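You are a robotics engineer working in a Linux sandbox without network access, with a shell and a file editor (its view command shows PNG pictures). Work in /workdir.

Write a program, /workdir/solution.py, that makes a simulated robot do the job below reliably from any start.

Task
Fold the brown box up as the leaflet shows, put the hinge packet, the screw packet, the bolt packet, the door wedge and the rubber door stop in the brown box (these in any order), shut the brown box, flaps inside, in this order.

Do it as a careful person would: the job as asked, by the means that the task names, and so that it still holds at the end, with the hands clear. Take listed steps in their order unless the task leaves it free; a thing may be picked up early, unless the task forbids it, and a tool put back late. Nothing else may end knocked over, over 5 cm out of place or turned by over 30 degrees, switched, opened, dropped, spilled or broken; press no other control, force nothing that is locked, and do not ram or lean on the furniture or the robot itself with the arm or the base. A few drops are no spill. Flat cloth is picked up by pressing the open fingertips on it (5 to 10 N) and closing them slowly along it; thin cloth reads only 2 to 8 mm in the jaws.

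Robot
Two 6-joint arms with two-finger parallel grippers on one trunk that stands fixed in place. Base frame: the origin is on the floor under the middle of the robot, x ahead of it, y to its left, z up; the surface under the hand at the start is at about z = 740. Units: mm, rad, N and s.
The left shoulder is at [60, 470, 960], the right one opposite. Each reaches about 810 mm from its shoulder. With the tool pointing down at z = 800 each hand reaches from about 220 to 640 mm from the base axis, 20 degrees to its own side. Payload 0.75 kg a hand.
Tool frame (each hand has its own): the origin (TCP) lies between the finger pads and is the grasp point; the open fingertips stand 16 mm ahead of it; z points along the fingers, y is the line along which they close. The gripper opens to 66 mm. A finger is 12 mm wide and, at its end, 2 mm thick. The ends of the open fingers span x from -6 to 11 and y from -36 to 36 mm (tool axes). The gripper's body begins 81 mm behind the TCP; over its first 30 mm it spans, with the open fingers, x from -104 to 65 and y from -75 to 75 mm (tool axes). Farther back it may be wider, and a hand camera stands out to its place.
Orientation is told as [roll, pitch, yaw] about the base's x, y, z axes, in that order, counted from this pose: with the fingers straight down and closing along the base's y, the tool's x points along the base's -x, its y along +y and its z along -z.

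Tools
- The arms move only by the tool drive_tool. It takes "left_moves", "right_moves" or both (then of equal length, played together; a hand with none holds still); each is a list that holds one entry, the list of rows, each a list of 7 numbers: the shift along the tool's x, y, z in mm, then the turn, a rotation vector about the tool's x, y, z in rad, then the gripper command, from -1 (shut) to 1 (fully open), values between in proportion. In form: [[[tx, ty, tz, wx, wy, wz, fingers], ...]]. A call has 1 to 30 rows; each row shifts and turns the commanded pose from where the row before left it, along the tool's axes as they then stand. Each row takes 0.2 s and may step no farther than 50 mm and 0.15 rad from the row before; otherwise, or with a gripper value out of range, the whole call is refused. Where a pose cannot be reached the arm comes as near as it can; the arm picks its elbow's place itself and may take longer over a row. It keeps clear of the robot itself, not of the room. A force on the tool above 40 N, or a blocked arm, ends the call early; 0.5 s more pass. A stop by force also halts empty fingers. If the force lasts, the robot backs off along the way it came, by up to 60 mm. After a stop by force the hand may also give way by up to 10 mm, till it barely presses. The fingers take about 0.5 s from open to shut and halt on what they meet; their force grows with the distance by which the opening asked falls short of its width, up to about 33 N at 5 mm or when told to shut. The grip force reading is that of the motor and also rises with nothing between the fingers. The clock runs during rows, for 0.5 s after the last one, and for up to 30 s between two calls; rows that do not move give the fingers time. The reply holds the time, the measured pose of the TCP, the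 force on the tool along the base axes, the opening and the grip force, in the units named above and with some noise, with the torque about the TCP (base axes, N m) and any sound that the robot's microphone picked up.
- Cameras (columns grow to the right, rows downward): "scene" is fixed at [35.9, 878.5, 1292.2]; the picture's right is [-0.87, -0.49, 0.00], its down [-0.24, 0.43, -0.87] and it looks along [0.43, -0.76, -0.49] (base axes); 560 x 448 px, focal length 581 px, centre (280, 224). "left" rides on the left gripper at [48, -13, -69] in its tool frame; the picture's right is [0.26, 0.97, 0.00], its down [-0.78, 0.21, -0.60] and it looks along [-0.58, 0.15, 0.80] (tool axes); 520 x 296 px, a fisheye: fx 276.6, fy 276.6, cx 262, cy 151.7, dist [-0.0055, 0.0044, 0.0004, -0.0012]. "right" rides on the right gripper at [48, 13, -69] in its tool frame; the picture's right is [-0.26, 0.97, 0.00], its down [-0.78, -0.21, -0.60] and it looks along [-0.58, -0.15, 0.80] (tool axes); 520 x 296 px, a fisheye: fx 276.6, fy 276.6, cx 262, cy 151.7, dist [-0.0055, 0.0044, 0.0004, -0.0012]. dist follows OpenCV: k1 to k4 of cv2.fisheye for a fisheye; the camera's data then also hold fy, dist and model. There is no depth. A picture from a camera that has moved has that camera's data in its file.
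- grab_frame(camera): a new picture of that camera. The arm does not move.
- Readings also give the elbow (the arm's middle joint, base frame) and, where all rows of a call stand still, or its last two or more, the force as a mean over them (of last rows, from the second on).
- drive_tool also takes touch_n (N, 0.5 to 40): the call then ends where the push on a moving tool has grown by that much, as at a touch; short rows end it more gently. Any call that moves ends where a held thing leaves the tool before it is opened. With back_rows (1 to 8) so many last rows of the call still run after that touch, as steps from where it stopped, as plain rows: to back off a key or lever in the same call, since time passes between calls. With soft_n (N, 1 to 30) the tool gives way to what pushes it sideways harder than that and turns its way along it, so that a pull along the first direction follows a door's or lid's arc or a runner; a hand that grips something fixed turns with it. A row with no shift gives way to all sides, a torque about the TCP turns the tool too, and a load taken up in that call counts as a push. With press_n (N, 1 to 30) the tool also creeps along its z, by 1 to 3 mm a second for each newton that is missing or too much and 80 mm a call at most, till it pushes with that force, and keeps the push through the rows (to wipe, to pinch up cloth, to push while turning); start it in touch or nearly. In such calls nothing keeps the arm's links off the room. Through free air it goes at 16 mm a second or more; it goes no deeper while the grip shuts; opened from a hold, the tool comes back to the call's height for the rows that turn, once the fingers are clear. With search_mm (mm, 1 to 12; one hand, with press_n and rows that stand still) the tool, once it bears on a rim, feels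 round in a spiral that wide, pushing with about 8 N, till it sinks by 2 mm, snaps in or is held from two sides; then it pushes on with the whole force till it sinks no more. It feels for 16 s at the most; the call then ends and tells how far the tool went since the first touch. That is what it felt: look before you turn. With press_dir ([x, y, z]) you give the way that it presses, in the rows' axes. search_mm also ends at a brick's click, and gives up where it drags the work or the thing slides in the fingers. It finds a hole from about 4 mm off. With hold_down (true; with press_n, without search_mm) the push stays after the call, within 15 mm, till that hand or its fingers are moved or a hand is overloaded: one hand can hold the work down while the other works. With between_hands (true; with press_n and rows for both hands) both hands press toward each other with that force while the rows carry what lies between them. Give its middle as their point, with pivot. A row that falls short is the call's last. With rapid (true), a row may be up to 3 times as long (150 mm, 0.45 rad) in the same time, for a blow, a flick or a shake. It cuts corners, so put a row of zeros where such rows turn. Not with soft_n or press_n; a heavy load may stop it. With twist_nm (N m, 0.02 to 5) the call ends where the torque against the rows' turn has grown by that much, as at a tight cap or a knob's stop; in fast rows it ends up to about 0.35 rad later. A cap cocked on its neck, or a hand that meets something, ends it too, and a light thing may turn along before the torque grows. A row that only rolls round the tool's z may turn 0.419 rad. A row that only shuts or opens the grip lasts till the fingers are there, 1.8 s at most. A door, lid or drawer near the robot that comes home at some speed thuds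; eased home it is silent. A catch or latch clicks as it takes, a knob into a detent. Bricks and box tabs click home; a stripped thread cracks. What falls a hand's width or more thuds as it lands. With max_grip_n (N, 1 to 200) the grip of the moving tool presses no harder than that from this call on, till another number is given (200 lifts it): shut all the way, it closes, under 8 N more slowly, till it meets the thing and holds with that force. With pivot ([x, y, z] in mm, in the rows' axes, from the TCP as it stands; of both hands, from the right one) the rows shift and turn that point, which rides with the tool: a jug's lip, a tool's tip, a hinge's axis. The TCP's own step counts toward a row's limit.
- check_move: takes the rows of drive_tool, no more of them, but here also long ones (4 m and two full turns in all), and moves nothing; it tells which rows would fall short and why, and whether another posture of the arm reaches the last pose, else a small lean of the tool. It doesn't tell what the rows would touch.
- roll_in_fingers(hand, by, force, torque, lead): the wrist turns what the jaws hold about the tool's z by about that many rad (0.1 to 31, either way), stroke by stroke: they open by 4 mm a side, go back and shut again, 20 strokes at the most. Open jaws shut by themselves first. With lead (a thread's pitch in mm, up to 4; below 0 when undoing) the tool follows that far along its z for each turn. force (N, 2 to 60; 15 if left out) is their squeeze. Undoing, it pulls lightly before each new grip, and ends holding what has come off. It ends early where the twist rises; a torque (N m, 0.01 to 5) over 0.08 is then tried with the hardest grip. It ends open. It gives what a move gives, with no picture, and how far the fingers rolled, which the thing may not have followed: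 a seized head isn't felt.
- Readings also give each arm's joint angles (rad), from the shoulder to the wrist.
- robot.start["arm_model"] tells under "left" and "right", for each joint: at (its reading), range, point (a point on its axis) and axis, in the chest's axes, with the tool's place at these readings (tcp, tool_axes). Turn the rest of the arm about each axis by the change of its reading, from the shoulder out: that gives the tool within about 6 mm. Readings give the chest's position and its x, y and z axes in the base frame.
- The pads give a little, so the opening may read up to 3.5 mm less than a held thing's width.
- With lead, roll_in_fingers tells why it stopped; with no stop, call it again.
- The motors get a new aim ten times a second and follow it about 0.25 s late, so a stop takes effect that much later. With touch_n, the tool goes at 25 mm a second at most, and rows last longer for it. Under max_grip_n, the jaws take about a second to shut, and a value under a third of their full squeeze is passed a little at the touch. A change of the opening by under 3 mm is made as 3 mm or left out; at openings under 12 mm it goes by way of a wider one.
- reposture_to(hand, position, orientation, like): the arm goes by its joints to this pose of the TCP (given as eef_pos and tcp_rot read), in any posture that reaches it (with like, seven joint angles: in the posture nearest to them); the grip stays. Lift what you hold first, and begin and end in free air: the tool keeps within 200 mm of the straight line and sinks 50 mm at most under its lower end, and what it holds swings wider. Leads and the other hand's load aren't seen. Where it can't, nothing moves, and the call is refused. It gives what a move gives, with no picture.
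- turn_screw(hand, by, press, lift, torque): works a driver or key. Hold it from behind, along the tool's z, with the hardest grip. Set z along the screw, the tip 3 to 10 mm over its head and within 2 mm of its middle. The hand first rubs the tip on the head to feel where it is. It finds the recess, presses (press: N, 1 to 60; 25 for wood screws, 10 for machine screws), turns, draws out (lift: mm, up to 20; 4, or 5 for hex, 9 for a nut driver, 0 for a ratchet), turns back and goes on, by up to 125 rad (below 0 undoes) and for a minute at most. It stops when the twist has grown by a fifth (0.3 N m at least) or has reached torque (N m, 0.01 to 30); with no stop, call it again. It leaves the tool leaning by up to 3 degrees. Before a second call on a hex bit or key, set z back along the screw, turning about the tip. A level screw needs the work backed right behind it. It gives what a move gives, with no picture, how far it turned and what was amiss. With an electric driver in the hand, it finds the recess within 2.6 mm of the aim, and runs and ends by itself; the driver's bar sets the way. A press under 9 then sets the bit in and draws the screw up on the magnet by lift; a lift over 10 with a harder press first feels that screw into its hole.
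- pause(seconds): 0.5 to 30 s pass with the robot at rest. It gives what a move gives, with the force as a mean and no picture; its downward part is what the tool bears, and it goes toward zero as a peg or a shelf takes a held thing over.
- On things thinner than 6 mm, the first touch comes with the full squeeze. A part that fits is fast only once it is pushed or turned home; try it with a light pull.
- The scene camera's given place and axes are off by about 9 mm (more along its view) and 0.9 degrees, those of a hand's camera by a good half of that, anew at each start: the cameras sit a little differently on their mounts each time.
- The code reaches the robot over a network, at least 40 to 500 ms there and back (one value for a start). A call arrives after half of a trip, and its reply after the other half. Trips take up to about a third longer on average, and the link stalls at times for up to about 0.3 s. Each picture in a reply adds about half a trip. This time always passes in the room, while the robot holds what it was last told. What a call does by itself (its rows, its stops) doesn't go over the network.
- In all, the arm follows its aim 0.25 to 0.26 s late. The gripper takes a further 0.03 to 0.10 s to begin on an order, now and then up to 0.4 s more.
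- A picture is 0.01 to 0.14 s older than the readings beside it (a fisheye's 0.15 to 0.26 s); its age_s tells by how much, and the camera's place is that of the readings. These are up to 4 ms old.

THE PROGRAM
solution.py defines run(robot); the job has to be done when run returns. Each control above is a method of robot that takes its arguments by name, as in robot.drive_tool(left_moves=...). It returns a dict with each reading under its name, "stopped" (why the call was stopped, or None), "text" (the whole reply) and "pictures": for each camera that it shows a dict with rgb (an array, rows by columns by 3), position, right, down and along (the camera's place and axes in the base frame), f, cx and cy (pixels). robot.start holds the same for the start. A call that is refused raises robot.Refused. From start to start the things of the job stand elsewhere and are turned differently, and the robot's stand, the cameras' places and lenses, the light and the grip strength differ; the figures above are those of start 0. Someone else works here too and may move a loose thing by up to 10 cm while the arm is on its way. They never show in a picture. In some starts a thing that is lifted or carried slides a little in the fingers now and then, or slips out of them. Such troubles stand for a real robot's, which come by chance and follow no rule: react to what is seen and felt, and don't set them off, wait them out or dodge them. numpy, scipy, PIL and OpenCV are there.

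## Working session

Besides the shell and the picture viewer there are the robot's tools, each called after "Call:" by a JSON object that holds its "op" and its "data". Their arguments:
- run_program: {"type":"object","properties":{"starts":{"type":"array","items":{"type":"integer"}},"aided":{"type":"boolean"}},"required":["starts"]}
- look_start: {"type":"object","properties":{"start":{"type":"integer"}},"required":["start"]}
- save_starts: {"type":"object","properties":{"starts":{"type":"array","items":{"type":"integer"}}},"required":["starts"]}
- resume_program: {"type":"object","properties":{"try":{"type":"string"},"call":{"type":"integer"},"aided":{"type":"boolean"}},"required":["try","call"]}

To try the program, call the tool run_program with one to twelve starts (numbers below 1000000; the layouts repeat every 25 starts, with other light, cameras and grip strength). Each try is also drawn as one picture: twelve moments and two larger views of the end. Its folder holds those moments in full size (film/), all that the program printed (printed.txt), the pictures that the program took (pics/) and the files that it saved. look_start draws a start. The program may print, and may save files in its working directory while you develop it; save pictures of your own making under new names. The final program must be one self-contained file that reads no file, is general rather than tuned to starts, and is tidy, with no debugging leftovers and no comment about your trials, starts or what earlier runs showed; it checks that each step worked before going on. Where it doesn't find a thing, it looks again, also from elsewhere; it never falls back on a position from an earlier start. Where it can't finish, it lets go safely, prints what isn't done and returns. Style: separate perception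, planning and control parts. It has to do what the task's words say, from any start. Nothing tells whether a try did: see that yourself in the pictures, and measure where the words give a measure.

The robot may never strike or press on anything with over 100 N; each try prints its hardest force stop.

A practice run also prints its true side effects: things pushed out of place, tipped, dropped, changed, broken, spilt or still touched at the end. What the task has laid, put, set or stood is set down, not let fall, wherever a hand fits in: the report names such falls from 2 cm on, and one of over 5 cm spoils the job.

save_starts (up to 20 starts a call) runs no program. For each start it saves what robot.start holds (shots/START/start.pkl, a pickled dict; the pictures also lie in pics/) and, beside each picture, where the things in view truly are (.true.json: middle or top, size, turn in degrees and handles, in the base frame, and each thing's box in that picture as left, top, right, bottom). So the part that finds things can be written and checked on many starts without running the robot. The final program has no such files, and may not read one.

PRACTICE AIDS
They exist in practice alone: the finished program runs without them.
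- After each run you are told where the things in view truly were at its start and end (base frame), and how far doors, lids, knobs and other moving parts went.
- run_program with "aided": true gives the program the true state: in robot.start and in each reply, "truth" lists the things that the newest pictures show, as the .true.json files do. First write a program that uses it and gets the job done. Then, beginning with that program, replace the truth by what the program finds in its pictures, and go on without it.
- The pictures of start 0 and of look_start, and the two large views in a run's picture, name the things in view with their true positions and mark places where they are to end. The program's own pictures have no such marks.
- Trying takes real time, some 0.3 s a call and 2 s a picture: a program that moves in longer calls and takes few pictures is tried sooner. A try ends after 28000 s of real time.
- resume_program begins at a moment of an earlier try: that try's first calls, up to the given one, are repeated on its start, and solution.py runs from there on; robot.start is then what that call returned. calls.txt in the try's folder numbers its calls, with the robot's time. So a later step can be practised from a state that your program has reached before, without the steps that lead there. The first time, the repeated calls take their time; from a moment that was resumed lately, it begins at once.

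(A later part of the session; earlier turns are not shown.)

```bash
cd /workdir && cat src/e_plan*
```

```text
# ======================================================================================
# Planning
# ======================================================================================

Goal = namedtuple('Goal', 'point axes offset force opening')
Call = namedtuple('Call', 'correction options')
TUCKED = 108                    # the angle at which the flap of the lid passes behind the front wall


def tool_of(goal):
    return Pose(goal.point - goal.axes @ goal.offset, goal.axes)


class Script:
    """Rows for one hand, cut into calls. It begins with a pose that the hand reaches through free air.

    Each row puts the point `offset` of the tool at `point` and has it push with `force`.
    They are given in the script's frame and kept in the base frame.
    """

    def __init__(self, frame, point, axes, opening=OPEN, offset=TIP, force=(0, 0, 0)):
        self.frame, self.steps = frame, []
        self._add(Goal(vec(*point), axes, vec(*offset), vec(*force), opening))

    def _add(self, goal):
        self.last, frame = goal, self.frame
        self.steps.append(goal._replace(point=frame.outward(goal.point), axes=frame.axes @ goal.axes,
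                                        force=frame.axes @ goal.force))

    def to(self, point=None, axes=None, opening=None, force=None, offset=None, pace=1.0, rows=1):
        """A straight move; what is left out stays as it is."""
        old = self.last
        new = Goal(*(was if wanted is None else np.array(wanted, float)
                     for was, wanted in zip(old, (point, axes, offset, force, opening))))
        twist = rotvec_of(old.axes.T @ new.axes)
        length = max(np.linalg.norm(new.point - old.point), np.linalg.norm(new.offset - old.offset))
        count = int(np.ceil(max(rows, length / (35 * pace), np.linalg.norm(twist) / (0.131 * pace),
                                np.linalg.norm(new.force - old.force) / 4) - 0.05))
        for u in np.arange(1, count + 1) / count:
            self._add(Goal(*(a + (b - a) * u for a, b in zip(old, new)))._replace(axes=old.axes @ rotation(twist * u)))
        return self

    def by(self, shift, **how):
        return self.to(self.last.point + shift, **how)

    def grip(self):
        return self.to(opening=0, rows=3).to(rows=2).call()

    def call(self, **options):
        self.steps.append(Call(None, options))
        return self

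    def settle(self):
        """End the call and correct the hand's aim by where it has come to rest, which is in free air."""
        self.steps.append(Call('place', {}))
        return self

    def ease_to(self, point):
        """A move that ends slowly, after which the aim is corrected."""
        way = self.last.point - point
        return self.to(point + unit(way) * min(12, np.linalg.norm(way) / 2)).to(point, rows=3).settle()

    def bear(self, **options):
        """End the call and correct the hand's downward push by the force that it feels."""
        self.steps.append(Call('force', options))
        return self

    @property
    def goals(self):
        return [step for step in self.steps if isinstance(step, Goal)]


# ---- What the arms can reach

GRIPPER_BODY = np.array([(x, y * s, -81.0) for x, y in ((20, 75), (-20, 75), (65, 35), (-104, 30)) for s in (1, -1)])
JOINT_MARGIN = vec(0.05, 0.02, 0.05, 0.08, 0.08, 0.08)


def joint_path(arm, script):
    """The joint angles along a script, or None if the arm cannot follow it."""
    path = []
    for goal in script.goals:
        tool = tool_of(goal)
        q = arm.inverse(tool) - arm.errors[:6]
        x, _, z = tool.outward(GRIPPER_BODY).T
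        off_room = (x < max(595, goal.point[0]) + 0.45 * (z - TABLE)).all() and z.min() > TABLE + 22
        if x.min() < arm.trunk + 30:
            sent = arm.joints_for(tool) + arm.give(q, goal.force, goal.axes @ goal.offset)
            x, _, z = arm.forward(sent).outward(GRIPPER_BODY).T
        off_trunk = (x > arm.trunk - 36 * (z > 960)).all()
        smooth = q[4] > 0.17 and (not path or np.abs(q - path[-1]).max() < 0.5)
        if not (arm.stretch(tool) < 588 and off_trunk and off_room and smooth
                and (q > arm.LOWEST + JOINT_MARGIN).all() and (q < arm.HIGHEST - JOINT_MARGIN).all()):
            return None
        path.append(q)


def headroom(obstacle, tip):
    """How high the fingertips have to be here for the hand to pass over the obstacle's points."""
    distance = np.linalg.norm(obstacle[:, :2] - tip[:2], axis=1)
    return np.max(obstacle[:, 2] + np.interp(distance, (60, 115, 165, 265), (22, -60, -60, -260)))


def choose(arm, write, orientations, both_rolls=True, roll=0.0, then=lambda script: script):
    """The script for the first orientation that the arm can follow, with the wrist rolled nearest to `roll`.

    `then` adds what has to be possible afterwards.
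    """
    for axes in orientations:
        paths = [(joint_path(arm, then(write(each))), each) for each in (axes, rolled(axes))[:1 + both_rolls]]
        efforts = [(np.abs(path[:, 5] - roll).max(), each) for path, each in paths if path is not None]
        if efforts:
            return write(min(efforts, key=lambda pair: pair[0])[1])
    raise OutOfReach(f'the {arm.name} hand cannot reach')


def is_possible(plan, *arguments):
    try:
        plan(*arguments)
    except OutOfReach:
        return False
    return True


def swung(axes, most, step=4):
    """An orientation, then ever farther swung about the line along which the fingers close."""
    return [turn(axes[:, 1], angle) @ axes for angle in sorted(np.arange(-most, most + 1, step), key=abs)]


def leaned(arm, frame, point, axes, most, step=4):
    """An orientation, then ever more leaning toward the shoulder or away from the trunk."""
    ways = [np.cross(UP, way) @ frame.axes for way in (arm.shoulder - frame.outward(point), X)]
    return [axes] + [turn(way, angle) @ axes for angle in range(step, most + 1, step) for way in ways]


def fingertip(axes, way, opening):
    """The lowest corner of the fingertip that lies toward `way`, in the tool frame."""
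    return TIP + (-np.clip(axes[2, 0] * 100, -5, 5), np.sign(axes[:, 1] @ way) * (opening / 2 + 1), 0)


def aim_camera(arm, frame, target, distance, axes):
    sight = axes @ unit((-0.38, 0.15 * arm.side, 1))
    return Script(frame, target - sight * distance + axes @ (TIP - arm.mount.origin), axes).to().call()


def plan_look(arm, frame, target, axes, distance, roll=0.0, both_rolls=True):
    orientations = leaned(arm, frame, target, axes, 40)
    return choose(arm, lambda each: aim_camera(arm, frame, target, distance, each), orientations, both_rolls, roll)


def plan_calibration(arm, blank, count):
    """Views of the flat blank from many sides and with many rolls of the wrist."""
    random, views = np.random.default_rng(0), []
    for spin in (0, -90, 90, -170, -45, 45, -135, 0, -90, 90)[:count]:
        for _ in range(200):
            axes = turn(X, random.uniform(-35, 35)) @ turn(Y, random.uniform(-35, 35)) @ turn(UP, spin * arm.side) @ DOWN
            target = blank.outward((random.uniform(-70, 70), random.uniform(-110, 240), 0))
            script = aim_camera(arm, BASE, target, random.uniform(220, 330), axes)
            path, (x, _, z) = joint_path(arm, script), script.last.point
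            if path is not None and 260 < x < 520 and z > TABLE + 80 and path[0, 4] > 0.35:
                views.append((path[0, 5], script))
                break
    return [script for _, script in sorted(views, key=lambda pair: pair[0])]


# ---- Folding

Flap = namedtuple('Flap', 'hinge outward length')


def flap_of(name, along):
    """A flap of the lying blank, with the point of its hinge at which it is worked."""
    panel = PANELS[name]
    if name == 'wall top':
        return Flap(vec(along, -132, 0), panel.outward, 49.0)
    hinge = panel.hinge + np.abs(np.cross(panel.outward, UP)) * along
    return Flap(hinge, panel.outward, ((panel.outline - hinge) @ panel.outward).max())


def rest_after(peak):
    """The angle to which a crease springs back."""
    return 0.63 * (peak - 17.5) + 1.3


def reach_of(flap, angle):
    """How far the flap's edge stands out beyond its crease, seen from above."""
    return flap.length * cos(angle) + CARD * sin(angle)


def stand_for(flap, angle):
    """How far behind the crease the inner finger stands, so that the outer one comes down beside the flap."""
    return min(flap.length + 6, OPEN - 5 - reach_of(flap, angle))


def crease_stroke(length, angle, stand, peak):
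    """One finger stands on the card behind the crease while the other lifts the flap by its edge and bends it.

    Returns (tilt of the hand, angle of the flap, opening) for the part in which the edge sticks to the finger,
    and for the part in which it slides.
    """
    def state(tilt, bend):
        if bend <= 90 + tilt:
            return tilt, bend, length * cos(bend - tilt) + CARD * sin(bend - tilt) + stand * cos(tilt) - CARD * sin(tilt)
        return tilt, bend, (CARD + stand * sin(bend) + CARD * cos(bend)) / sin(bend - tilt)

    sticking, sliding = [], []
    for tilt in np.linspace(0, 38, 9):
        bend = tilt + np.degrees(np.arcsin(min(1, sin(angle) + stand / length * sin(tilt))))
        sticking.append(state(tilt, bend))
        if bend - tilt >= 56:
            end = peak if stand > 0.72 * length else min(peak, 132)
            for bend in np.linspace(bend, end, int(max(0, end - bend) / 8) + 2)[1:]:
                tilt = max(tilt, min(38, bend - 65)) if bend < 140 else np.interp(bend, (140, 155, 178), (38, 32, 7))
                sliding.append(state(tilt, bend))
            break
    return sticking, sliding


def add_stroke(script, flap, angle, stand, peak):
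    """Go on from a pinch: bend the flap, let go of it and lift the hand."""
    spot, level = script.last.point, script.last.axes
    sticking, sliding = crease_stroke(flap.length, angle, stand, peak)

    def hand(tilt, opening, squeeze=0):
        return dict(axes=turn(np.cross(flap.outward, UP), tilt) @ level, opening=max(0, opening - squeeze),
                    offset=fingertip(level, -flap.outward, opening))

    for k, (tilt, _, opening) in enumerate(sticking[1:], 1):
        script.to(**hand(tilt, opening, 8), pace=0.65)
        if k in (3, 6, len(sticking) - 1):
            script.bear(max_grip_n=8 if k > 3 else 12 if angle < 12 else 10)
    for tilt, _, opening in sliding:
        script.to(**hand(tilt, opening, 2), force=script.last.force * (1, 1, 0) - 16 * UP, pace=0.46, rows=2)
    if sliding:
        script.to(rows=2).call(max_grip_n=18)
    tilt, _, opening = (sticking + sliding)[-1]
    script.to(**hand(tilt, opening + 4), force=-12 * UP)
    for tilt, _, opening in [state for state in sliding[-2::-1] if state[1] > 130]:
        script.to(**hand(tilt, opening + 4), pace=0.6)
    script.to(**hand(min(tilt, 20), OPEN), rows=5).to(**hand(4, OPEN), force=-2 * UP)
    return script.to(spot + UP * 5, force=0 * UP).to(spot + UP * 70).call()


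def plan_pinch(arm, frame, flap, angle, peak):
    """Stand one finger behind a crease and close the other on the flap's edge, so that a stroke can follow."""
    stand = stand_for(flap, angle)
    spot, width = flap.hinge - flap.outward * (stand + 1) + UP * 2 * CARD, stand + reach_of(flap, angle)

    def write(axes):
        axes = turn(np.cross(flap.outward, UP), -2.6 if angle < 12 else 0) @ axes
        script = Script(frame, spot + UP * 60, axes, offset=fingertip(axes, -flap.outward, OPEN))
        script.ease_to(spot + UP * (flap.length * sin(min(angle, 40)) + 9))
        script.to(spot + UP * 6, pace=0.3).to(spot, force=-2 * UP, pace=0.15).to(force=-20 * UP).to().call()
        script.to(opening=width - (14 if angle < 33 else 8), offset=fingertip(axes, -flap.outward, width),
                  force=-20 * UP - flap.outward * (4.5 + 1.5 * frame.axes[0] @ flap.outward))
        return script.bear(max_grip_n=12 if angle < 12 else 10)

    return choose(arm, write, swung(tool_axes(-UP, flap.outward), 40),
                  then=lambda script: add_stroke(script, flap, angle, stand, peak))


def plan_hold(arm, frame, y, away, opening=OPEN):
    """Press the card onto the table with a hand that leans away, its camera toward the other hand."""
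    spot = vec(0, y, 2 * CARD)
    axes = tool_axes(-UP - away, X)
    axes = axes if axes[:, 0] @ away < 0 else rolled(axes)

    def write(axes):
        script = Script(frame, spot + UP * 90, axes, opening, TIP + X * 4).ease_to(spot + UP * 18)
        return script.to(spot, force=-2 * UP, pace=0.15).to(force=-15 * UP).to().call()

    return choose(arm, write, swung(axes, 16), both_rolls=False)


def plan_overbend(arm, frame, flap, angle):
    """Sweep a standing wall as far inward as it goes, with the outer finger."""
    hinge, radius, peak = flap.hinge + UP * CARD, 42, 146

    def ray(bend):
        return flap.outward * cos(bend) + UP * sin(bend)

    def contact(bend):
        if bend >= 90:
            return hinge + ray(bend) * radius - ray(bend + 90) * CARD
        return hinge + ray(bend) * flap.length - ray(bend + 90) * CARD - UP * (flap.length - radius)

    def write(axes):
        beside = contact(angle) + flap.outward * 10
        script = Script(frame, beside + UP * 50, axes, offset=fingertip(axes, flap.outward, OPEN - 2))
        script.ease_to(beside + UP * 22).to(beside, pace=0.35).to(contact(angle), pace=0.17)
        for bend in np.linspace(angle, peak, int((peak - angle) / 6) + 2)[1:]:
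            script.to(contact(bend), force=ray(bend + 90) * 5.5 * min(1, (bend - angle) / 50))
        script.to(force=-flap.outward * 6 - UP * 14).bear().to(force=-flap.outward * 9 - UP * 22).to().bear()
        script.to(force=-flap.outward * 10 - UP * 26).to(rows=2).call().to(force=ray(peak + 90) * 4, rows=3)
        for bend in np.linspace(peak, 105, 6)[1:]:
            script.to(contact(bend), force=0 * UP)
        return script.to(contact(95) + flap.outward * 12).by(UP * 50).call()

    return choose(arm, write, swung(tool_axes(-UP, flap.outward), 40))


def plan_ear(arm, box, side, end, peak):
    """Pinch an ear of a standing side, swing it in beyond its place and bring it back."""
    name = sided('back ear' if end > 0 else 'front ear', side)
    hinge = vec(side * (SIDE_X + 32 * cos(box.angles[sided('side', side)])), end * EAR_Y, 33)
    angle = box.angles.get(name, 0)

    def write(axes):
        def at(bend):
            swing = turn(UP, bend * side * end)
            return hinge + swing @ Y * end * 38, swing @ axes

        point, entry = at(angle)
        script = Script(box.pose, point + UP * 60, entry, 40).ease_to(point + UP * 32).to(point, pace=0.4).grip()
        for bend in np.linspace(angle, peak, int((peak - angle) / 7.5) + 2)[1:]:
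            script.to(*at(bend))
        script.to(rows=2).call()
        for bend in np.linspace(peak, 88, 12)[1:]:
            script.to(*at(bend))
        return script.to(opening=30, rows=3).by(UP * 60).call()

    return choose(arm, write, leaned(arm, box.pose, hinge, tool_axes(-UP, X), 3, 3))
< truncated lines 326-339 >
...normal = front_ray(182 + folds)
    return on_inner_wall(92, folds, radius) - 3 * normal, normal


def plan_roll(arm, frame, wall, folds):
    """Raise the front wall and bend the inner wall down over the ears.

    The inner finger scoops a lying wall up by its inner wall. Where that hangs over, the outer finger pushes the wall up.
    """
    def write(axes):
        def hand(tilt, opening, way=Y):
            return dict(axes=turn(X, tilt) @ axes, opening=opening, offset=fingertip(axes, way, opening))

        def under_inner_wall(angle):
            bent, tilt = folds + np.interp(angle, (0, 10, 90), (10, 22, 25)), np.interp(angle, (15, 70), (38, 0))
            point = (on_inner_wall(angle, bent) - 3 * front_ray(angle + bent + 90)
                     - np.interp(angle, (0, 60, 90), (24, 22, 12.7)) * front_ray(min(angle + bent, 107 - tilt)))
            return dict(point=np.maximum(point, (-np.inf, -np.inf, 3)), **hand(tilt, np.interp(angle, (50, 85), (0, OPEN))))

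        if folds > 75:
            behind, back_off = vec(0, -END_Y, CARD) + 38 * front_ray(wall) - 9 * front_ray(wall + 90), front_ray(52)
            script = Script(frame, behind + back_off * 40 + UP * 50, **hand(38, OPEN, -Y)).ease_to(behind + back_off * 40)
            script.to(behind, pace=0.3).to((0, -END_Y - 2, 40), force=Y * 4, pace=0.2).call().to(**hand(38, 48, -Y), rows=3)
            point, normal = behind_inner_wall(118)
            return script.to(point, **hand(0, 40), force=normal * 6, pace=0.4).to().call()
        first = under_inner_wall(wall)
        start = vec(0, on_inner_wall(wall, folds)[1] - 18, 3) if wall < 25 else first['point'] - Y * 35
        script = Script(frame, start + UP * 90, first['axes'], 0, first['offset']).ease_to(start + UP * 17)
        script.to(start, pace=0.17).by(Y * 23, pace=0.17)
        for angle in np.linspace(wall, 70, int((70 - wall) / 5) + 2):
            script.to(**under_inner_wall(angle), pace=0.35)
        script.to(behind_inner_wall(folds + 20, 16)[0], **hand(0, OPEN), force=vec(0, 3, -3), pace=0.17).call()
        for angle in np.linspace(folds + 20, 108, 9)[1:]:
            script.to(behind_inner_wall(angle, 14)[0], force=vec(0, 4, np.interp(angle, (folds + 20, 85), (-3, -18))))
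        point, normal = behind_inner_wall(118)
        return script.to().call().to(point, force=normal * 8, pace=0.12).to().call()

    return choose(arm, write, swung(tool_axes(-UP, Y), 8))


def take_wall(script):
    """Go on from a roll, till the fingers have the front wall and the inner wall between them down to the floor.

    The inner fingertip stays on the inner wall's face till that is steep; before, its edge would jam between the pads.
    """
    axes = script.last.axes

    def hand(opening):
        return dict(opening=opening, offset=fingertip(axes, Y, opening))

    script.to(**hand(41), rows=3).to(behind_inner_wall(132)[0], **hand(36), pace=0.15)
    script.to((0, -63, 23), **hand(20), force=-3 * UP, pace=0.1).to().call()
    return script.to((0, -59, 9), **hand(24), force=-6 * UP, pace=0.12).call()


def plan_straddle(arm, frame):
    """Put the open fingers astride the rolled wall."""
    def write(axes):
        return Script(frame, (0, -76, 110), axes, 36).ease_to(vec(0, -76, 66)).to((0, -76, 16), pace=0.3)

    return choose(arm, write, swung(tool_axes(-UP, Y), 8))


def rock_wall(script, width):
    """Squeeze the rolled wall with a hand that leans inward and then rights itself.

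    The inner finger so rises with the inner wall while its tabs ride over the floor to their slots.
    """
    level = tool_axes(-UP, Y * np.sign(script.last.axes[1, 1]))
    top, lean = vec(0, -END_Y - CARD, 49), turn(X, -9) @ level

    def on_outer_finger(opening):
        return fingertip(level, -Y, opening - 2) - UP * 43

    script.to(top, lean, width + 6, -8 * UP, on_outer_finger(width + 6), pace=0.3).call(max_grip_n=12)
    script.to(opening=0, offset=on_outer_finger(width + 3), rows=3)
    return script.to(axes=turn(X, 1) @ level, offset=on_outer_finger(max(10, width - 9)), rows=7).to(rows=2).call()


def leave_wall(script):
    """Let go of the squeezed wall so gently that its tabs stay over their slots."""
    script.to(axes=turn(X, -5) @ script.last.axes, rows=3).call().to(rows=3).call(max_grip_n=14)
    script.to(opening=20, rows=6).call(max_grip_n=14)
    return script.by(UP * 5, force=0 * UP, rows=3).to(opening=OPEN, rows=3).by(UP * 70)


def plan_press(arm, frame, top, force):
    """Press on the top of the box with both open fingers."""
    def write(axes):
        script = Script(frame, top + UP * 45, axes).ease_to(top + UP * 14).to(top, pace=0.15)
        return script.to(force=-force * UP).to(rows=2).to(force=0 * UP).by(UP * 45).call()

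    return choose(arm, write, swung(tool_axes(-UP, X), 8))


def plan_drag(arm, box, station):
    """Pinch a standing wall and slide the box to a station."""
    goal = box.pose.inverse().then(station)
    count = int(max(np.linalg.norm(goal.origin), abs(goal.yaw) * 3.5) / 15) + 1
    walls = [(flap_of(name, along), box.angles[name]) for along in (0, -45, 45)
             for name in ('front wall', 'right side', 'left side') if 55 < box.angles.get(name, 0) < 110]
    for wall, angle in walls:
        upward = wall.outward * cos(angle) + UP * sin(angle)
        point = wall.hinge + upward * 27 + (Y * 3.3 if wall.outward[1] else 0)

        def write(axes):
            script = Script(box.pose, point + UP * 65, axes, 44).ease_to(point + UP * 38).to(point, pace=0.4).grip()
            for u in np.arange(1, count + 1) / count:
                step = Pose(goal.origin * u, turn(UP, goal.yaw * u))
                script.to(step.outward(point), step.axes @ axes)
            return script.to(rows=2).to(opening=44, rows=3).by(UP * 65).call()

        try:
            return choose(arm, write, [axes for along in (upward + UP, UP, UP - wall.outward * 0.15)
                                       for axes in swung(tool_axes(-along, wall.outward), 12)])
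        except OutOfReach:
            continue
    raise OutOfReach(f'the {arm.name} hand finds no wall to drag the box by')


# ---- The lid

def back_ray(angle):
    return vec(0, cos(angle), sin(angle))


def on_lid(wall, lid, along, above=0.0):
    """A point `along` the lid from its hinge and `above` its inner face's middle plane."""
    return vec(0, END_Y, CARD) + WALL * back_ray(wall) + along * back_ray(wall + lid) + above * back_ray(wall + lid + 90)


def from_the_front(lean):
    """A hand that reaches in from the front wall's side, its camera on top."""
    axes = tool_axes(back_ray(lean - 90), X)
    return axes if axes[2, 0] > 0 else rolled(axes)


def plan_steady(arm, box, side):
    """Hold the box down by a side wall, clear of the lid's way."""
    point = vec(side * (SIDE_X + 33 * cos(box.angles[sided('side', side)])), -25, 34)

    def write(axes):
        script = Script(box.pose, point + UP * 65, axes, 30).ease_to(point + UP * 35)
        return script.to(point, pace=0.3).grip().to(force=-10 * UP).call()

    return choose(arm, write, swung(from_the_front(45), 12), both_rolls=False)


def plan_break_back_wall(arm, box, side):
    """Pinch a wing of the lying lid and swing lid and back wall up as one."""
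    angle, peak = max(0, box.angles.get('back wall', 0)), 65
    across = X * side * (WING_X + 14 * cos(box.angles[sided('lid wing', side)]))

    def write(axes):
        def at(bend):
            return on_lid(bend, 0, 80, 14) + across, turn(X, bend) @ axes

        point, entry = at(angle)
        script = Script(box.pose, point + UP * 80, entry, 36).ease_to(point + UP * 42 - X * side * 5)
        script.to(point, pace=0.35).grip()
        for bend in np.linspace(angle, peak, 16)[1:]:
            script.to(*at(bend))
        script.to(rows=2).call()
        for bend in np.linspace(peak, 28, 9)[1:]:
            script.to(*at(bend))
        return script.to(opening=40, rows=3).by(-script.last.axes[:, 2] * 70).call()

    axes = turn(Y, -10 * side) @ tool_axes(-back_ray(68), X)
    return choose(arm, write, swung(axes, 8))


def on_lid_outside(total):
    """Where the lid is pushed, when back wall and lid are bent by `total` together."""
    along = np.interp(total, (20, 90, 135), (120, 110, 95))
    return on_lid(min(total, 90), max(0, total - 90), along, -np.interp(total, (15, 30), (9, 3)))


def push_lid(script, start, end, force=2.5):
    """Add the rows that push the lid on from one angle to another."""
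    def tilt(total):
        return np.interp(total, (100, 160), (0, 18))

    axes = turn(X, -tilt(start)) @ script.last.axes
    for total in np.linspace(start, end, int(abs(end - start) / 4.5) + 2)[1:]:
        script.to(on_lid_outside(total), turn(X, tilt(total)) @ axes, force=back_ray(total + 90) * force)
    return script


def plan_raise_lid(arm, box, total):
    """Get behind the lid with shut fingers and push it up."""
    _, y, z = on_lid(box.angles['back wall'], box.angles.get('lid', 0), 115) - Y * END_Y
    start = np.degrees(np.arctan2(z, y))
    behind = on_lid_outside(start) + (0, 60, -20)

    def write(axes):
        script = Script(box.pose, behind * (1, 1, 0) + UP * (z + 110), axes, 0).ease_to(behind)
        return push_lid(script.to(on_lid_outside(start) - UP * 20), start, total, 2)

    return choose(arm, write, [tool_axes(-back_ray(45), Y)])


def on_flap(box, lid, flap, radius):
    """A point on the outside of the lid's flap and the normal into it."""
    wall = box.angles['back wall']
    normal = back_ray(wall + lid + flap + 90)
    return on_lid(wall, lid, LID) + radius * back_ray(wall + lid + flap) - CARD * normal, normal


def plan_tuck(arm, box):
    """Bend the flap of the nearly shut lid in, so that it points behind the front wall."""
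    lid, rest = box.angles['lid'], box.angles['lid flap']

    def write(axes):
        point, _ = on_flap(box, lid, rest, 25)
        script = Script(box.pose, point + (0, -45, 25), axes, offset=TIP + X * 5).ease_to(point - Y * 14)
        for flap in np.linspace(rest, TUCKED, 9):
            point, normal = on_flap(box, lid, flap, 25)
            script.to(point, force=normal * (flap - rest) / 6, pace=0.15)
        return script.to().call()

    return choose(arm, write, swung(from_the_front(35), 8), both_rolls=False)


def follow_flap(script, box, start, end):
    """Add the rows that keep the flap bent in while the lid comes down."""
    count = int((end - start) / 4.5) + 1
    for lid, radius in zip(np.linspace(start, end, count + 1)[1:], np.linspace(25, 20, count + 1)[1:]):
        script.to(on_flap(box, lid, TUCKED - (lid - start) / 2, radius)[0])
    return script


# ---- The fittings

WAYS = np.array([(cos(a), sin(a)) for a in range(0, 360, 5)])


def gap(a, b):
    """The distance between the convex hulls of two sets of points, seen from above; negative if they overlap."""
    return ((b[:, :2] @ WAYS.T).min(0) - (a[:, :2] @ WAYS.T).max(0)).max()


def footprint(box):
    return box.pose.outward(Shape(box.angles).edge_points(slice(None, None, 3)))


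Grasp = namedtuple('Grasp', 'point axes width')


def finger_prints(fitting, grasp, opening, height):
    """The room that each open finger takes up below a height."""
    return [fitting.pose.outward(grasp.point + np.array(
        [(x * (6 + 0.22 * up), sign * (opening / 2 + out * (2 + 0.3 * up)), -up)
         for x in (-1, 1) for out in (0, 1) for up in (0, height)]) @ grasp.axes.T) for sign in (1, -1)]


def grasps(fitting, lean):
    """Ways to hold a fitting, in its own frame, with the hand leaning by no more than `lean`; the best first."""
    length, width, height = fitting.size
    if fitting.is_round:
        closings = [(turn(UP, angle - fitting.pose.yaw) @ X, width) for angle in range(0, 180, 15)]
    else:
        closings = [(Y, width)] + [(X, length)] * bool(length < 58 and fitting.name in PACKETS)
    point = vec(fitting.stance.hold, 0, max(4.0, height - 18))
    for swing in sorted(range(-lean, lean + 1, 5), key=abs):
        for closing, span in closings:
            yield Grasp(point, turn(closing, swing) @ tool_axes(-UP, closing), span)


def walls_of(box):
    shape = Shape(box.angles)
    return [box.pose.outward(shape.places[name].outward(PANELS[name].outline))
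            for name in ('left side', 'right side', 'inner wall', 'left back ear', 'right back ear')]


Transfer = namedtuple('Transfer', 'pick place put_back target width')


def plan_transfer(arm, fitting, targets, obstacles, height, lean):
    """Scripts to pick a fitting up, to set it down in one of the target poses, and to put it back.

    `height` is how high it arrives over the target. A round thing ends with the fingers closing along the target's y.
    """
    def set_down(grasp, axes, target, height):
        script = Script(target, grasp.point + UP * height, axes, 0).to().settle()
        return script.to(grasp.point + UP * 8, pace=0.3).to(grasp.point, pace=0.12).to().call()

    for grasp in grasps(fitting, lean):
        opening = next((each for each, up in ((OPEN, 20), (grasp.width + 16, 20), (grasp.width + 9, 0)) if each <= OPEN and all(
            gap(finger, obstacle) > 2 for finger in finger_prints(fitting, grasp, each, up) for obstacle in obstacles)), None)
        if opening is None:
            continue
        spin = turn(UP, fitting.is_round * (90 - np.degrees(np.arctan2(grasp.axes[1, 1], grasp.axes[0, 1]))))
        options = []
        for axes in (grasp.axes, rolled(grasp.axes)):
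            pick = Script(fitting.pose, grasp.point + UP * 70, axes, opening).ease_to(grasp.point + UP * 32)
            pick.to(grasp.point, pace=0.15).to().call(touch_n=16)
            path = joint_path(arm, pick)
            for target in targets if path is not None else ():
                target = Pose(target.origin, target.axes @ spin)
                place = set_down(grasp, axes, target, TABLE + height - target.origin[2])
                end = joint_path(arm, place)
                if end is not None:
                    options.append((abs(path[0, 5]) + abs(end[0, 5] - path[0, 5]),
                                    Transfer(pick, place, set_down(grasp, axes, fitting.pose, 40), target, grasp.width)))
        if options:
            return min(options, key=lambda option: option[0])[1]
    raise OutOfReach(f'the {arm.name} hand cannot take the {fitting.name}')


def plan_draw(arm, fitting, shift):
    """Press on a fitting with shut fingers and slide it."""
    top = fitting.pose.outward((fitting.stance.hold * (1.8 if fitting.size[2] < 25 else 0), 0, fitting.size[2]))

    def write(axes):
        script = Script(BASE, top + UP * 60, axes, 0).ease_to(top + UP * 14).to(top, pace=0.15)
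        script.to(force=-6 * UP).by(shift, force=-6 * UP + unit(shift) * 2, pace=0.35).to().call()
        return script.to(force=0 * UP).by(UP * 60).call()

    return choose(arm, write, leaned(arm, BASE, top, tool_axes(-UP, np.cross(UP, shift)), 48))
```

```bash
cd /workdir && sed -n 336,396p src/h_job.py; echo ------; sed -n 324,341p src/e_plan.py; echo -----; cat src/f_control.py
```

```text
            if self.angle('front wall') < 15:
                crease()
            self.arrange(AT_FRONT, hand, plan)
            self.hold(helper, plan_hold(helper.arm, self.box.pose, 35, Y * 0.6, 36))
            self.look(hand, (0, -130, 0))
            hand.play(plan(self.box))
            for _ in range(3):
                if hand.miss[2] > 4:
                    hand.play(hand.script().to(force=hand.goal.force - 4 * UP).to())
            hand.play(take_wall(hand.script(self.box.pose)))
            self.release()
            lock()

        def seat():
            self.use(hand).play(plan_press(hand.arm, self.box.pose, vec(0, -78, 52), 18))
            look_at_wall()

        def lock_again():
            hand.play(plan_straddle(hand.arm, self.box.pose))
            lock()

        remedies = cycle((seat, seat, lock_again))
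        for _ in range(2):
            self.attempt(crease, 'creasing the top of the front wall', look_at_top)
        self.until(lambda: self.angle('front wall') > 80 and self.rig.clicks >= 2,
                   lambda: next(remedies)() if self.angle('front wall') > 80 else roll(), 12,
                   'rolling the front wall till its tabs click home', look_at_wall)

    def fold_lid_flaps(self):
        for name, along, peak, least in ((sided('lid wing', self.near), 24, 175, (90, 90, 90, 90, 90, 90, 86)),
                                         (sided('lid wing', -self.near), 34, 175, (90, 90, 90, 90, 90, 90, 90, 90, 86)),
                                         ('lid flap', 0, 128, 58)):
            self.fold(self.back, name, least, lambda: self.crease(self.back, name, along, peak, AT_BACK), 12)

    def steady(self):
        self.hold(self.front, plan_steady(self.front.arm, self.box, self.near))

    def look_at_lid(self):
        """With the lid anywhere between lying and upright."""
        options = [{'back wall': wall, 'lid': lid} for wall in range(0, 61, 5) for lid in range(0, wall + 1, 8)]
        self.look(self.front, (0, 60, 40), X, [options])

    def raise_back_wall(self):
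        def lift():
            self.arrange(FOR_SHUTTING, self.front, lambda box: plan_break_back_wall(self.back.arm, box, self.near))
            if not self.holder:
                self.steady()
                self.look(self.back, (0, 190, 0))
            self.back.play(plan_break_back_wall(self.back.arm, self.box, self.near))
            self.expect({'back wall': 22})
            self.look(self.back, (0, 170, 40), doubts=[between('back wall', 0, 50)])

        def stand_up():
            if not self.holder:
                self.arrange(FOR_SHUTTING, self.front)
                self.steady()
            script = push_lid(plan_raise_lid(self.back.arm, self.box, 112).call(), 112, 45, 0)
            self.back.play(script.by(Y * 50).by(UP * 60))
            self.expect({'back wall': 38, 'lid': 6})
            self.release()
------

    return choose(arm, write, leaned(arm, box.pose, hinge, tool_axes(-UP, X), 3, 3))


def front_ray(angle):
    return vec(0, -cos(angle), sin(angle))


def on_inner_wall(wall, folds, radius=44.7):
    """A point of the inner wall when the front wall and the two folds of its top have these angles."""
    return vec(0, -END_Y, CARD) + WALL * front_ray(wall) + 6.7 * front_ray(wall + folds / 2) + radius * front_ray(wall + folds)


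def behind_inner_wall(folds, radius=32):
    """Where a fingertip pushes the inner wall of the standing front wall down, and which way."""
    normal = front_ray(182 + folds)
    return on_inner_wall(92, folds, radius) - 3 * normal, normal

-----


# ======================================================================================
# Control
# ======================================================================================

class Blocked(Trouble):
    """A move was stopped by force or fell short."""


class Slipped(Trouble):
    """The carried thing left the fingers."""


class Hand:
    """Plays scripts on one arm, allowing for its misreadings, its give and its friction."""

    FRICTION = vec(3.3, 1.1, 9, 2.8, 2.4, 6.4) / 1000               # rad by which a moving joint trails
    FRICTION_BY_LOAD = vec(0, 1.4, 0, 0, 0, 0) / 1000               # rad / N m
    DROOP = vec(0, -1.9, -3.4, -11.6, -11.7, 0) / 1000              # rad / N m
    FIRST_LEAD = vec(-2, -10, -9, 0, -1.5, 1.7) / 1000

    def __init__(self, rig, name):
        self.rig, self.name, self.arm = rig, name, Arm(name)
        self.carrying = 0.0             # the width of the fitting in the fingers
        self.heading = np.zeros(6)      # which way each joint has last been driven, from -1 to 1
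        self.bias = np.zeros(6)         # by how much each joint needs more command than the model says
        self.push_gain = 1.0            # the same for the force, as a factor
        self.lead = np.zeros(6)         # by how much the command is ahead to overcome friction
        self.goal = Goal(None, None, TIP, None, OPEN)
        self.resync()
        self.command = self.arm.forward(self.joints + self.FIRST_LEAD)

    def reading(self, what):
        return self.rig.reply[f'{self.name}_{what}']

    @property
    def read_pose(self):
        axes = Rotation.from_euler('xyz', self.reading('tcp_rot')).as_matrix() * [-1, 1, -1]
        return Pose(vec(*self.reading('eef_pos')), axes)

    @property
    def joints(self):
        return self.arm.inverse(self.read_pose)

    @property
    def tool(self):
        return self.arm.true_tool(self.joints)

    @property
    def miss(self):
        """How far the hand is off its goal."""
        return self.tool.outward(self.goal.offset) - self.goal.point

    def resync(self):
        """Start afresh from where the hand is."""
        self.queue, self.command = [], self.read_pose
        self.adopt()

    def adopt(self):
        """Take the present pose as the goal."""
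        self.goal = self.goal._replace(point=self.tool.outward(self.goal.offset), axes=self.tool.axes, force=np.zeros(3))

    def script(self, frame=BASE):
        """A script that goes on from the present goal."""
        goal = self.goal
        return Script(frame, frame.inward(goal.point), frame.axes.T @ goal.axes, goal.opening, goal.offset,
                      goal.force @ frame.axes)

    def _queue(self, goal):
        q = self.arm.joints_for(tool_of(goal))
        load = self.arm.gravity(q)
        friction = self.FRICTION + self.FRICTION_BY_LOAD * np.abs(load)
        self.heading = np.clip(self.heading + 4 * (q - self.arm.joints_for(tool_of(self.goal))) / friction, -1, 1)
        self.lead = self.heading * friction * np.interp(-goal.force[2], (4, 12), (0.9, 0.75))
        if not goal.force.any():
            self.push_gain = 1.0
        give = self.arm.give(q, goal.force * (1, 1, self.push_gain), goal.axes @ goal.offset)
        self.queue.append((self.arm.forward(q + give + self.lead + self.DROOP * load + self.bias), goal.opening))
        self.goal = goal

    def insist(self):
        """Queue the present goal once more."""
        self._queue(self.goal)

    def _travel(self, goal):
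        """Queue a move along a straight line in the joints, lifted where the fingertips would dip or meet the box."""
        start, end, opening = tool_of(self.goal), tool_of(goal), self.goal.opening
        q0, q1 = self.arm.inverse(start), self.arm.inverse(end)
        angle = max(np.linalg.norm(rotvec_of(start.axes.T @ end.axes)), np.abs(q1 - q0).max())
        count = int(np.ceil(max(np.linalg.norm(end.origin - start.origin) / 38, angle / 0.13) - 1e-3))
        heights = start.outward(TIP)[2], end.outward(TIP)[2]
        for k in range(count + 1) if count > 1 else ():
            tool = self.arm.forward(q0 + (q1 - q0) * k / count)
            tip = tool.outward(TIP)
            tip[0] = max(tip[0], min(280, start.outward(TIP)[0], end.outward(TIP)[0]))
            height = max(tip[2], np.interp(k, (0, count), heights), headroom(self.rig.obstacle, tip))
            if 0 < k < count or height > tip[2] + 8:
                self._queue(Goal(vec(*tip[:2], height), tool.axes, TIP, np.zeros(3),
                                 np.interp(k, (0, min(count, 4)), (opening, goal.opening))))
        if count or opening != goal.opening:
            self._queue(goal)

    def prepare(self, script):
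        """Queue a script that has no calls of its own."""
        self._travel(script.steps[0])
        for goal in script.goals[1:]:
            self._queue(goal)

    def play(self, script):
        self._travel(script.steps[0])
        for step in script.steps[1:]:
            if isinstance(step, Goal):
                self._queue(step)
            else:
                self.rig.run(**step.options)
                if step.correction == 'place':
                    self.settle()
                elif step.correction == 'force':
                    self.bear()
        self.rig.run()

    def settle(self):
        """Correct the aim by where the hand has come to rest."""
        for attempt in range(4):
            q = self.joints
            lacking = self.arm.joints_for(tool_of(self.goal)) - q
            self.bias += lacking * np.where(lacking * self.heading > 0, 0.8, 0.4) * (np.abs(self.heading) > 0.7)
            if np.linalg.norm(self.miss) < 3 + attempt / 2 or attempt == 3:
                return
            matters = np.abs(lacking) * np.linalg.norm(self.arm.jacobian(q)[:3], axis=0) > 1.2
            self.heading[matters] = np.where(lacking * self.heading > 0, 1, 0.8)[matters] * np.sign(lacking[matters])
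            self.insist()
            self.rig.run()

    def bear(self):
        """Correct the downward push by the force that the hand feels, less what its own friction takes."""
        friction = np.linalg.solve(self.arm.jacobian(self.joints).T, self.arm.STIFFNESS * self.lead * 1000)
        wanted, felt = -self.goal.force[2], self.reading('contact_force')[2] + np.clip(friction[2], -7, 7)
        self.push_gain = np.clip(self.push_gain + 0.8 * np.clip(wanted - felt, -8, 8) / wanted, 0.5, 1.6)

    def rows(self, waypoints):
        """Rows of drive_tool that lead from the commanded pose through the waypoints."""
        rows, at = [], self.command
        for pose, opening in waypoints:
            step = at.inverse().then(pose)
            rows.append([*map(float, step.origin), *map(float, rotvec_of(step.axes)),
                         float(np.clip(opening / 33 - 1, -1, 1))])
            at = pose
        return rows

    def view(self):
        picture = self.rig.hear(self.rig.robot.grab_frame(camera=self.name))['pictures'][self.name]
        return View(picture, self.arm, self.reading('width'))


class Rig:
    """Both hands and the link to the robot."""

    ROWS = 30                   # of one call

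    def __init__(self, robot):
        self.robot, self.reply = robot, robot.start
        self.clicks = 0
        self.obstacle = np.zeros((1, 3))        # points of the box, which travelling hands keep above
        self.left, self.right = self.hands = Hand(self, 'left'), Hand(self, 'right')
        for hand in self.hands:
            hand.arm.mount = hand.read_pose.inverse().then(stated_camera(robot.start['pictures'][hand.name]))

    @staticmethod
    def _within_row_limits(hands):
        """The hands' queues, of one length, split where a step is too long for one row."""
        length = max(len(hand.queue) for hand in hands)
        paths = [[] for _ in hands]
        for k in range(length):
            ends = [hand.queue[min(k, len(hand.queue) - 1)] for hand in hands]
            starts = [path[-1][0] if path else hand.command for hand, path in zip(hands, paths)]
            steps = [(end.origin - start.origin, rotvec_of(start.axes.T @ end.axes))
                     for start, (end, _) in zip(starts, ends)]
            parts = int(max(max(np.linalg.norm(shift) / 49, np.linalg.norm(twist) / 0.148) for shift, twist in steps)) + 1
            for path, start, (shift, twist), (_, opening) in zip(paths, starts, steps, ends):
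                path += [(Pose(start.origin + shift * u, start.axes @ rotation(twist * u)), opening)
                         for u in np.arange(1, parts + 1) / parts]
        return paths

    def hear(self, reply):
        self.clicks += str(reply.get('heard', '')).count('click')
        return reply

    def run(self, max_grip_n=200, **options):
        """Play what the hands have queued."""
        while hands := [hand for hand in self.hands if hand.queue]:
            paths = self._within_row_limits(hands)
            moves = {f'{hand.name}_moves': [hand.rows(path[:self.ROWS])] for hand, path in zip(hands, paths)}
            self.reply = self.hear(self.robot.drive_tool(**moves, max_grip_n=max_grip_n, **options))
            if self.reply['stopped']:
                self._after_stop(dict(zip(hands, paths)))
                continue
            for hand, path in zip(hands, paths):
                hand.command, hand.queue = path[:self.ROWS][-1][0], path[self.ROWS:]
            for hand in hands:
                self._check_reach(hand)

    def _after_stop(self, paths):
        """A stop sets both commands to where the hands are. Go on if it was only card that slid from the fingers."""
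        stop = self.reply['stopped']
        slid = 'left the tool' in stop
        lost = any(hand.reading('width') < hand.carrying - 9 for hand in paths)
        if lost or not slid:
            for hand in self.hands:
                hand.resync()
            raise (Slipped if lost else Blocked)(stop)
        done = int(re.search(r'row (\d+)', stop).group(1))
        for hand in self.hands:
            hand.command = hand.read_pose
            if hand in paths:
                hand.queue = paths[hand][min(done, len(paths[hand]) - 1):]
            else:
                hand.insist()

    def _check_reach(self, hand):
        """Keep farther off the robot's body from now on if that was in the way; give up if the hand fell far short."""
        for note in (text for key, text in self.reply.items() if key.startswith(hand.name) and 'out of reach' in key):
            if 'body' in note:
                hand.arm.trunk += 4
            if max(map(float, re.findall(r'short by ([\d.]+) mm', note)), default=99) > 8:
                hand.resync()
                raise Blocked(f'the {hand.name} hand fell short in {note}')

    def together(self, scripts):
        """Play a script for each hand at the same time."""
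        for hand, script in scripts.items():
            hand.prepare(script)
        self.run()
```

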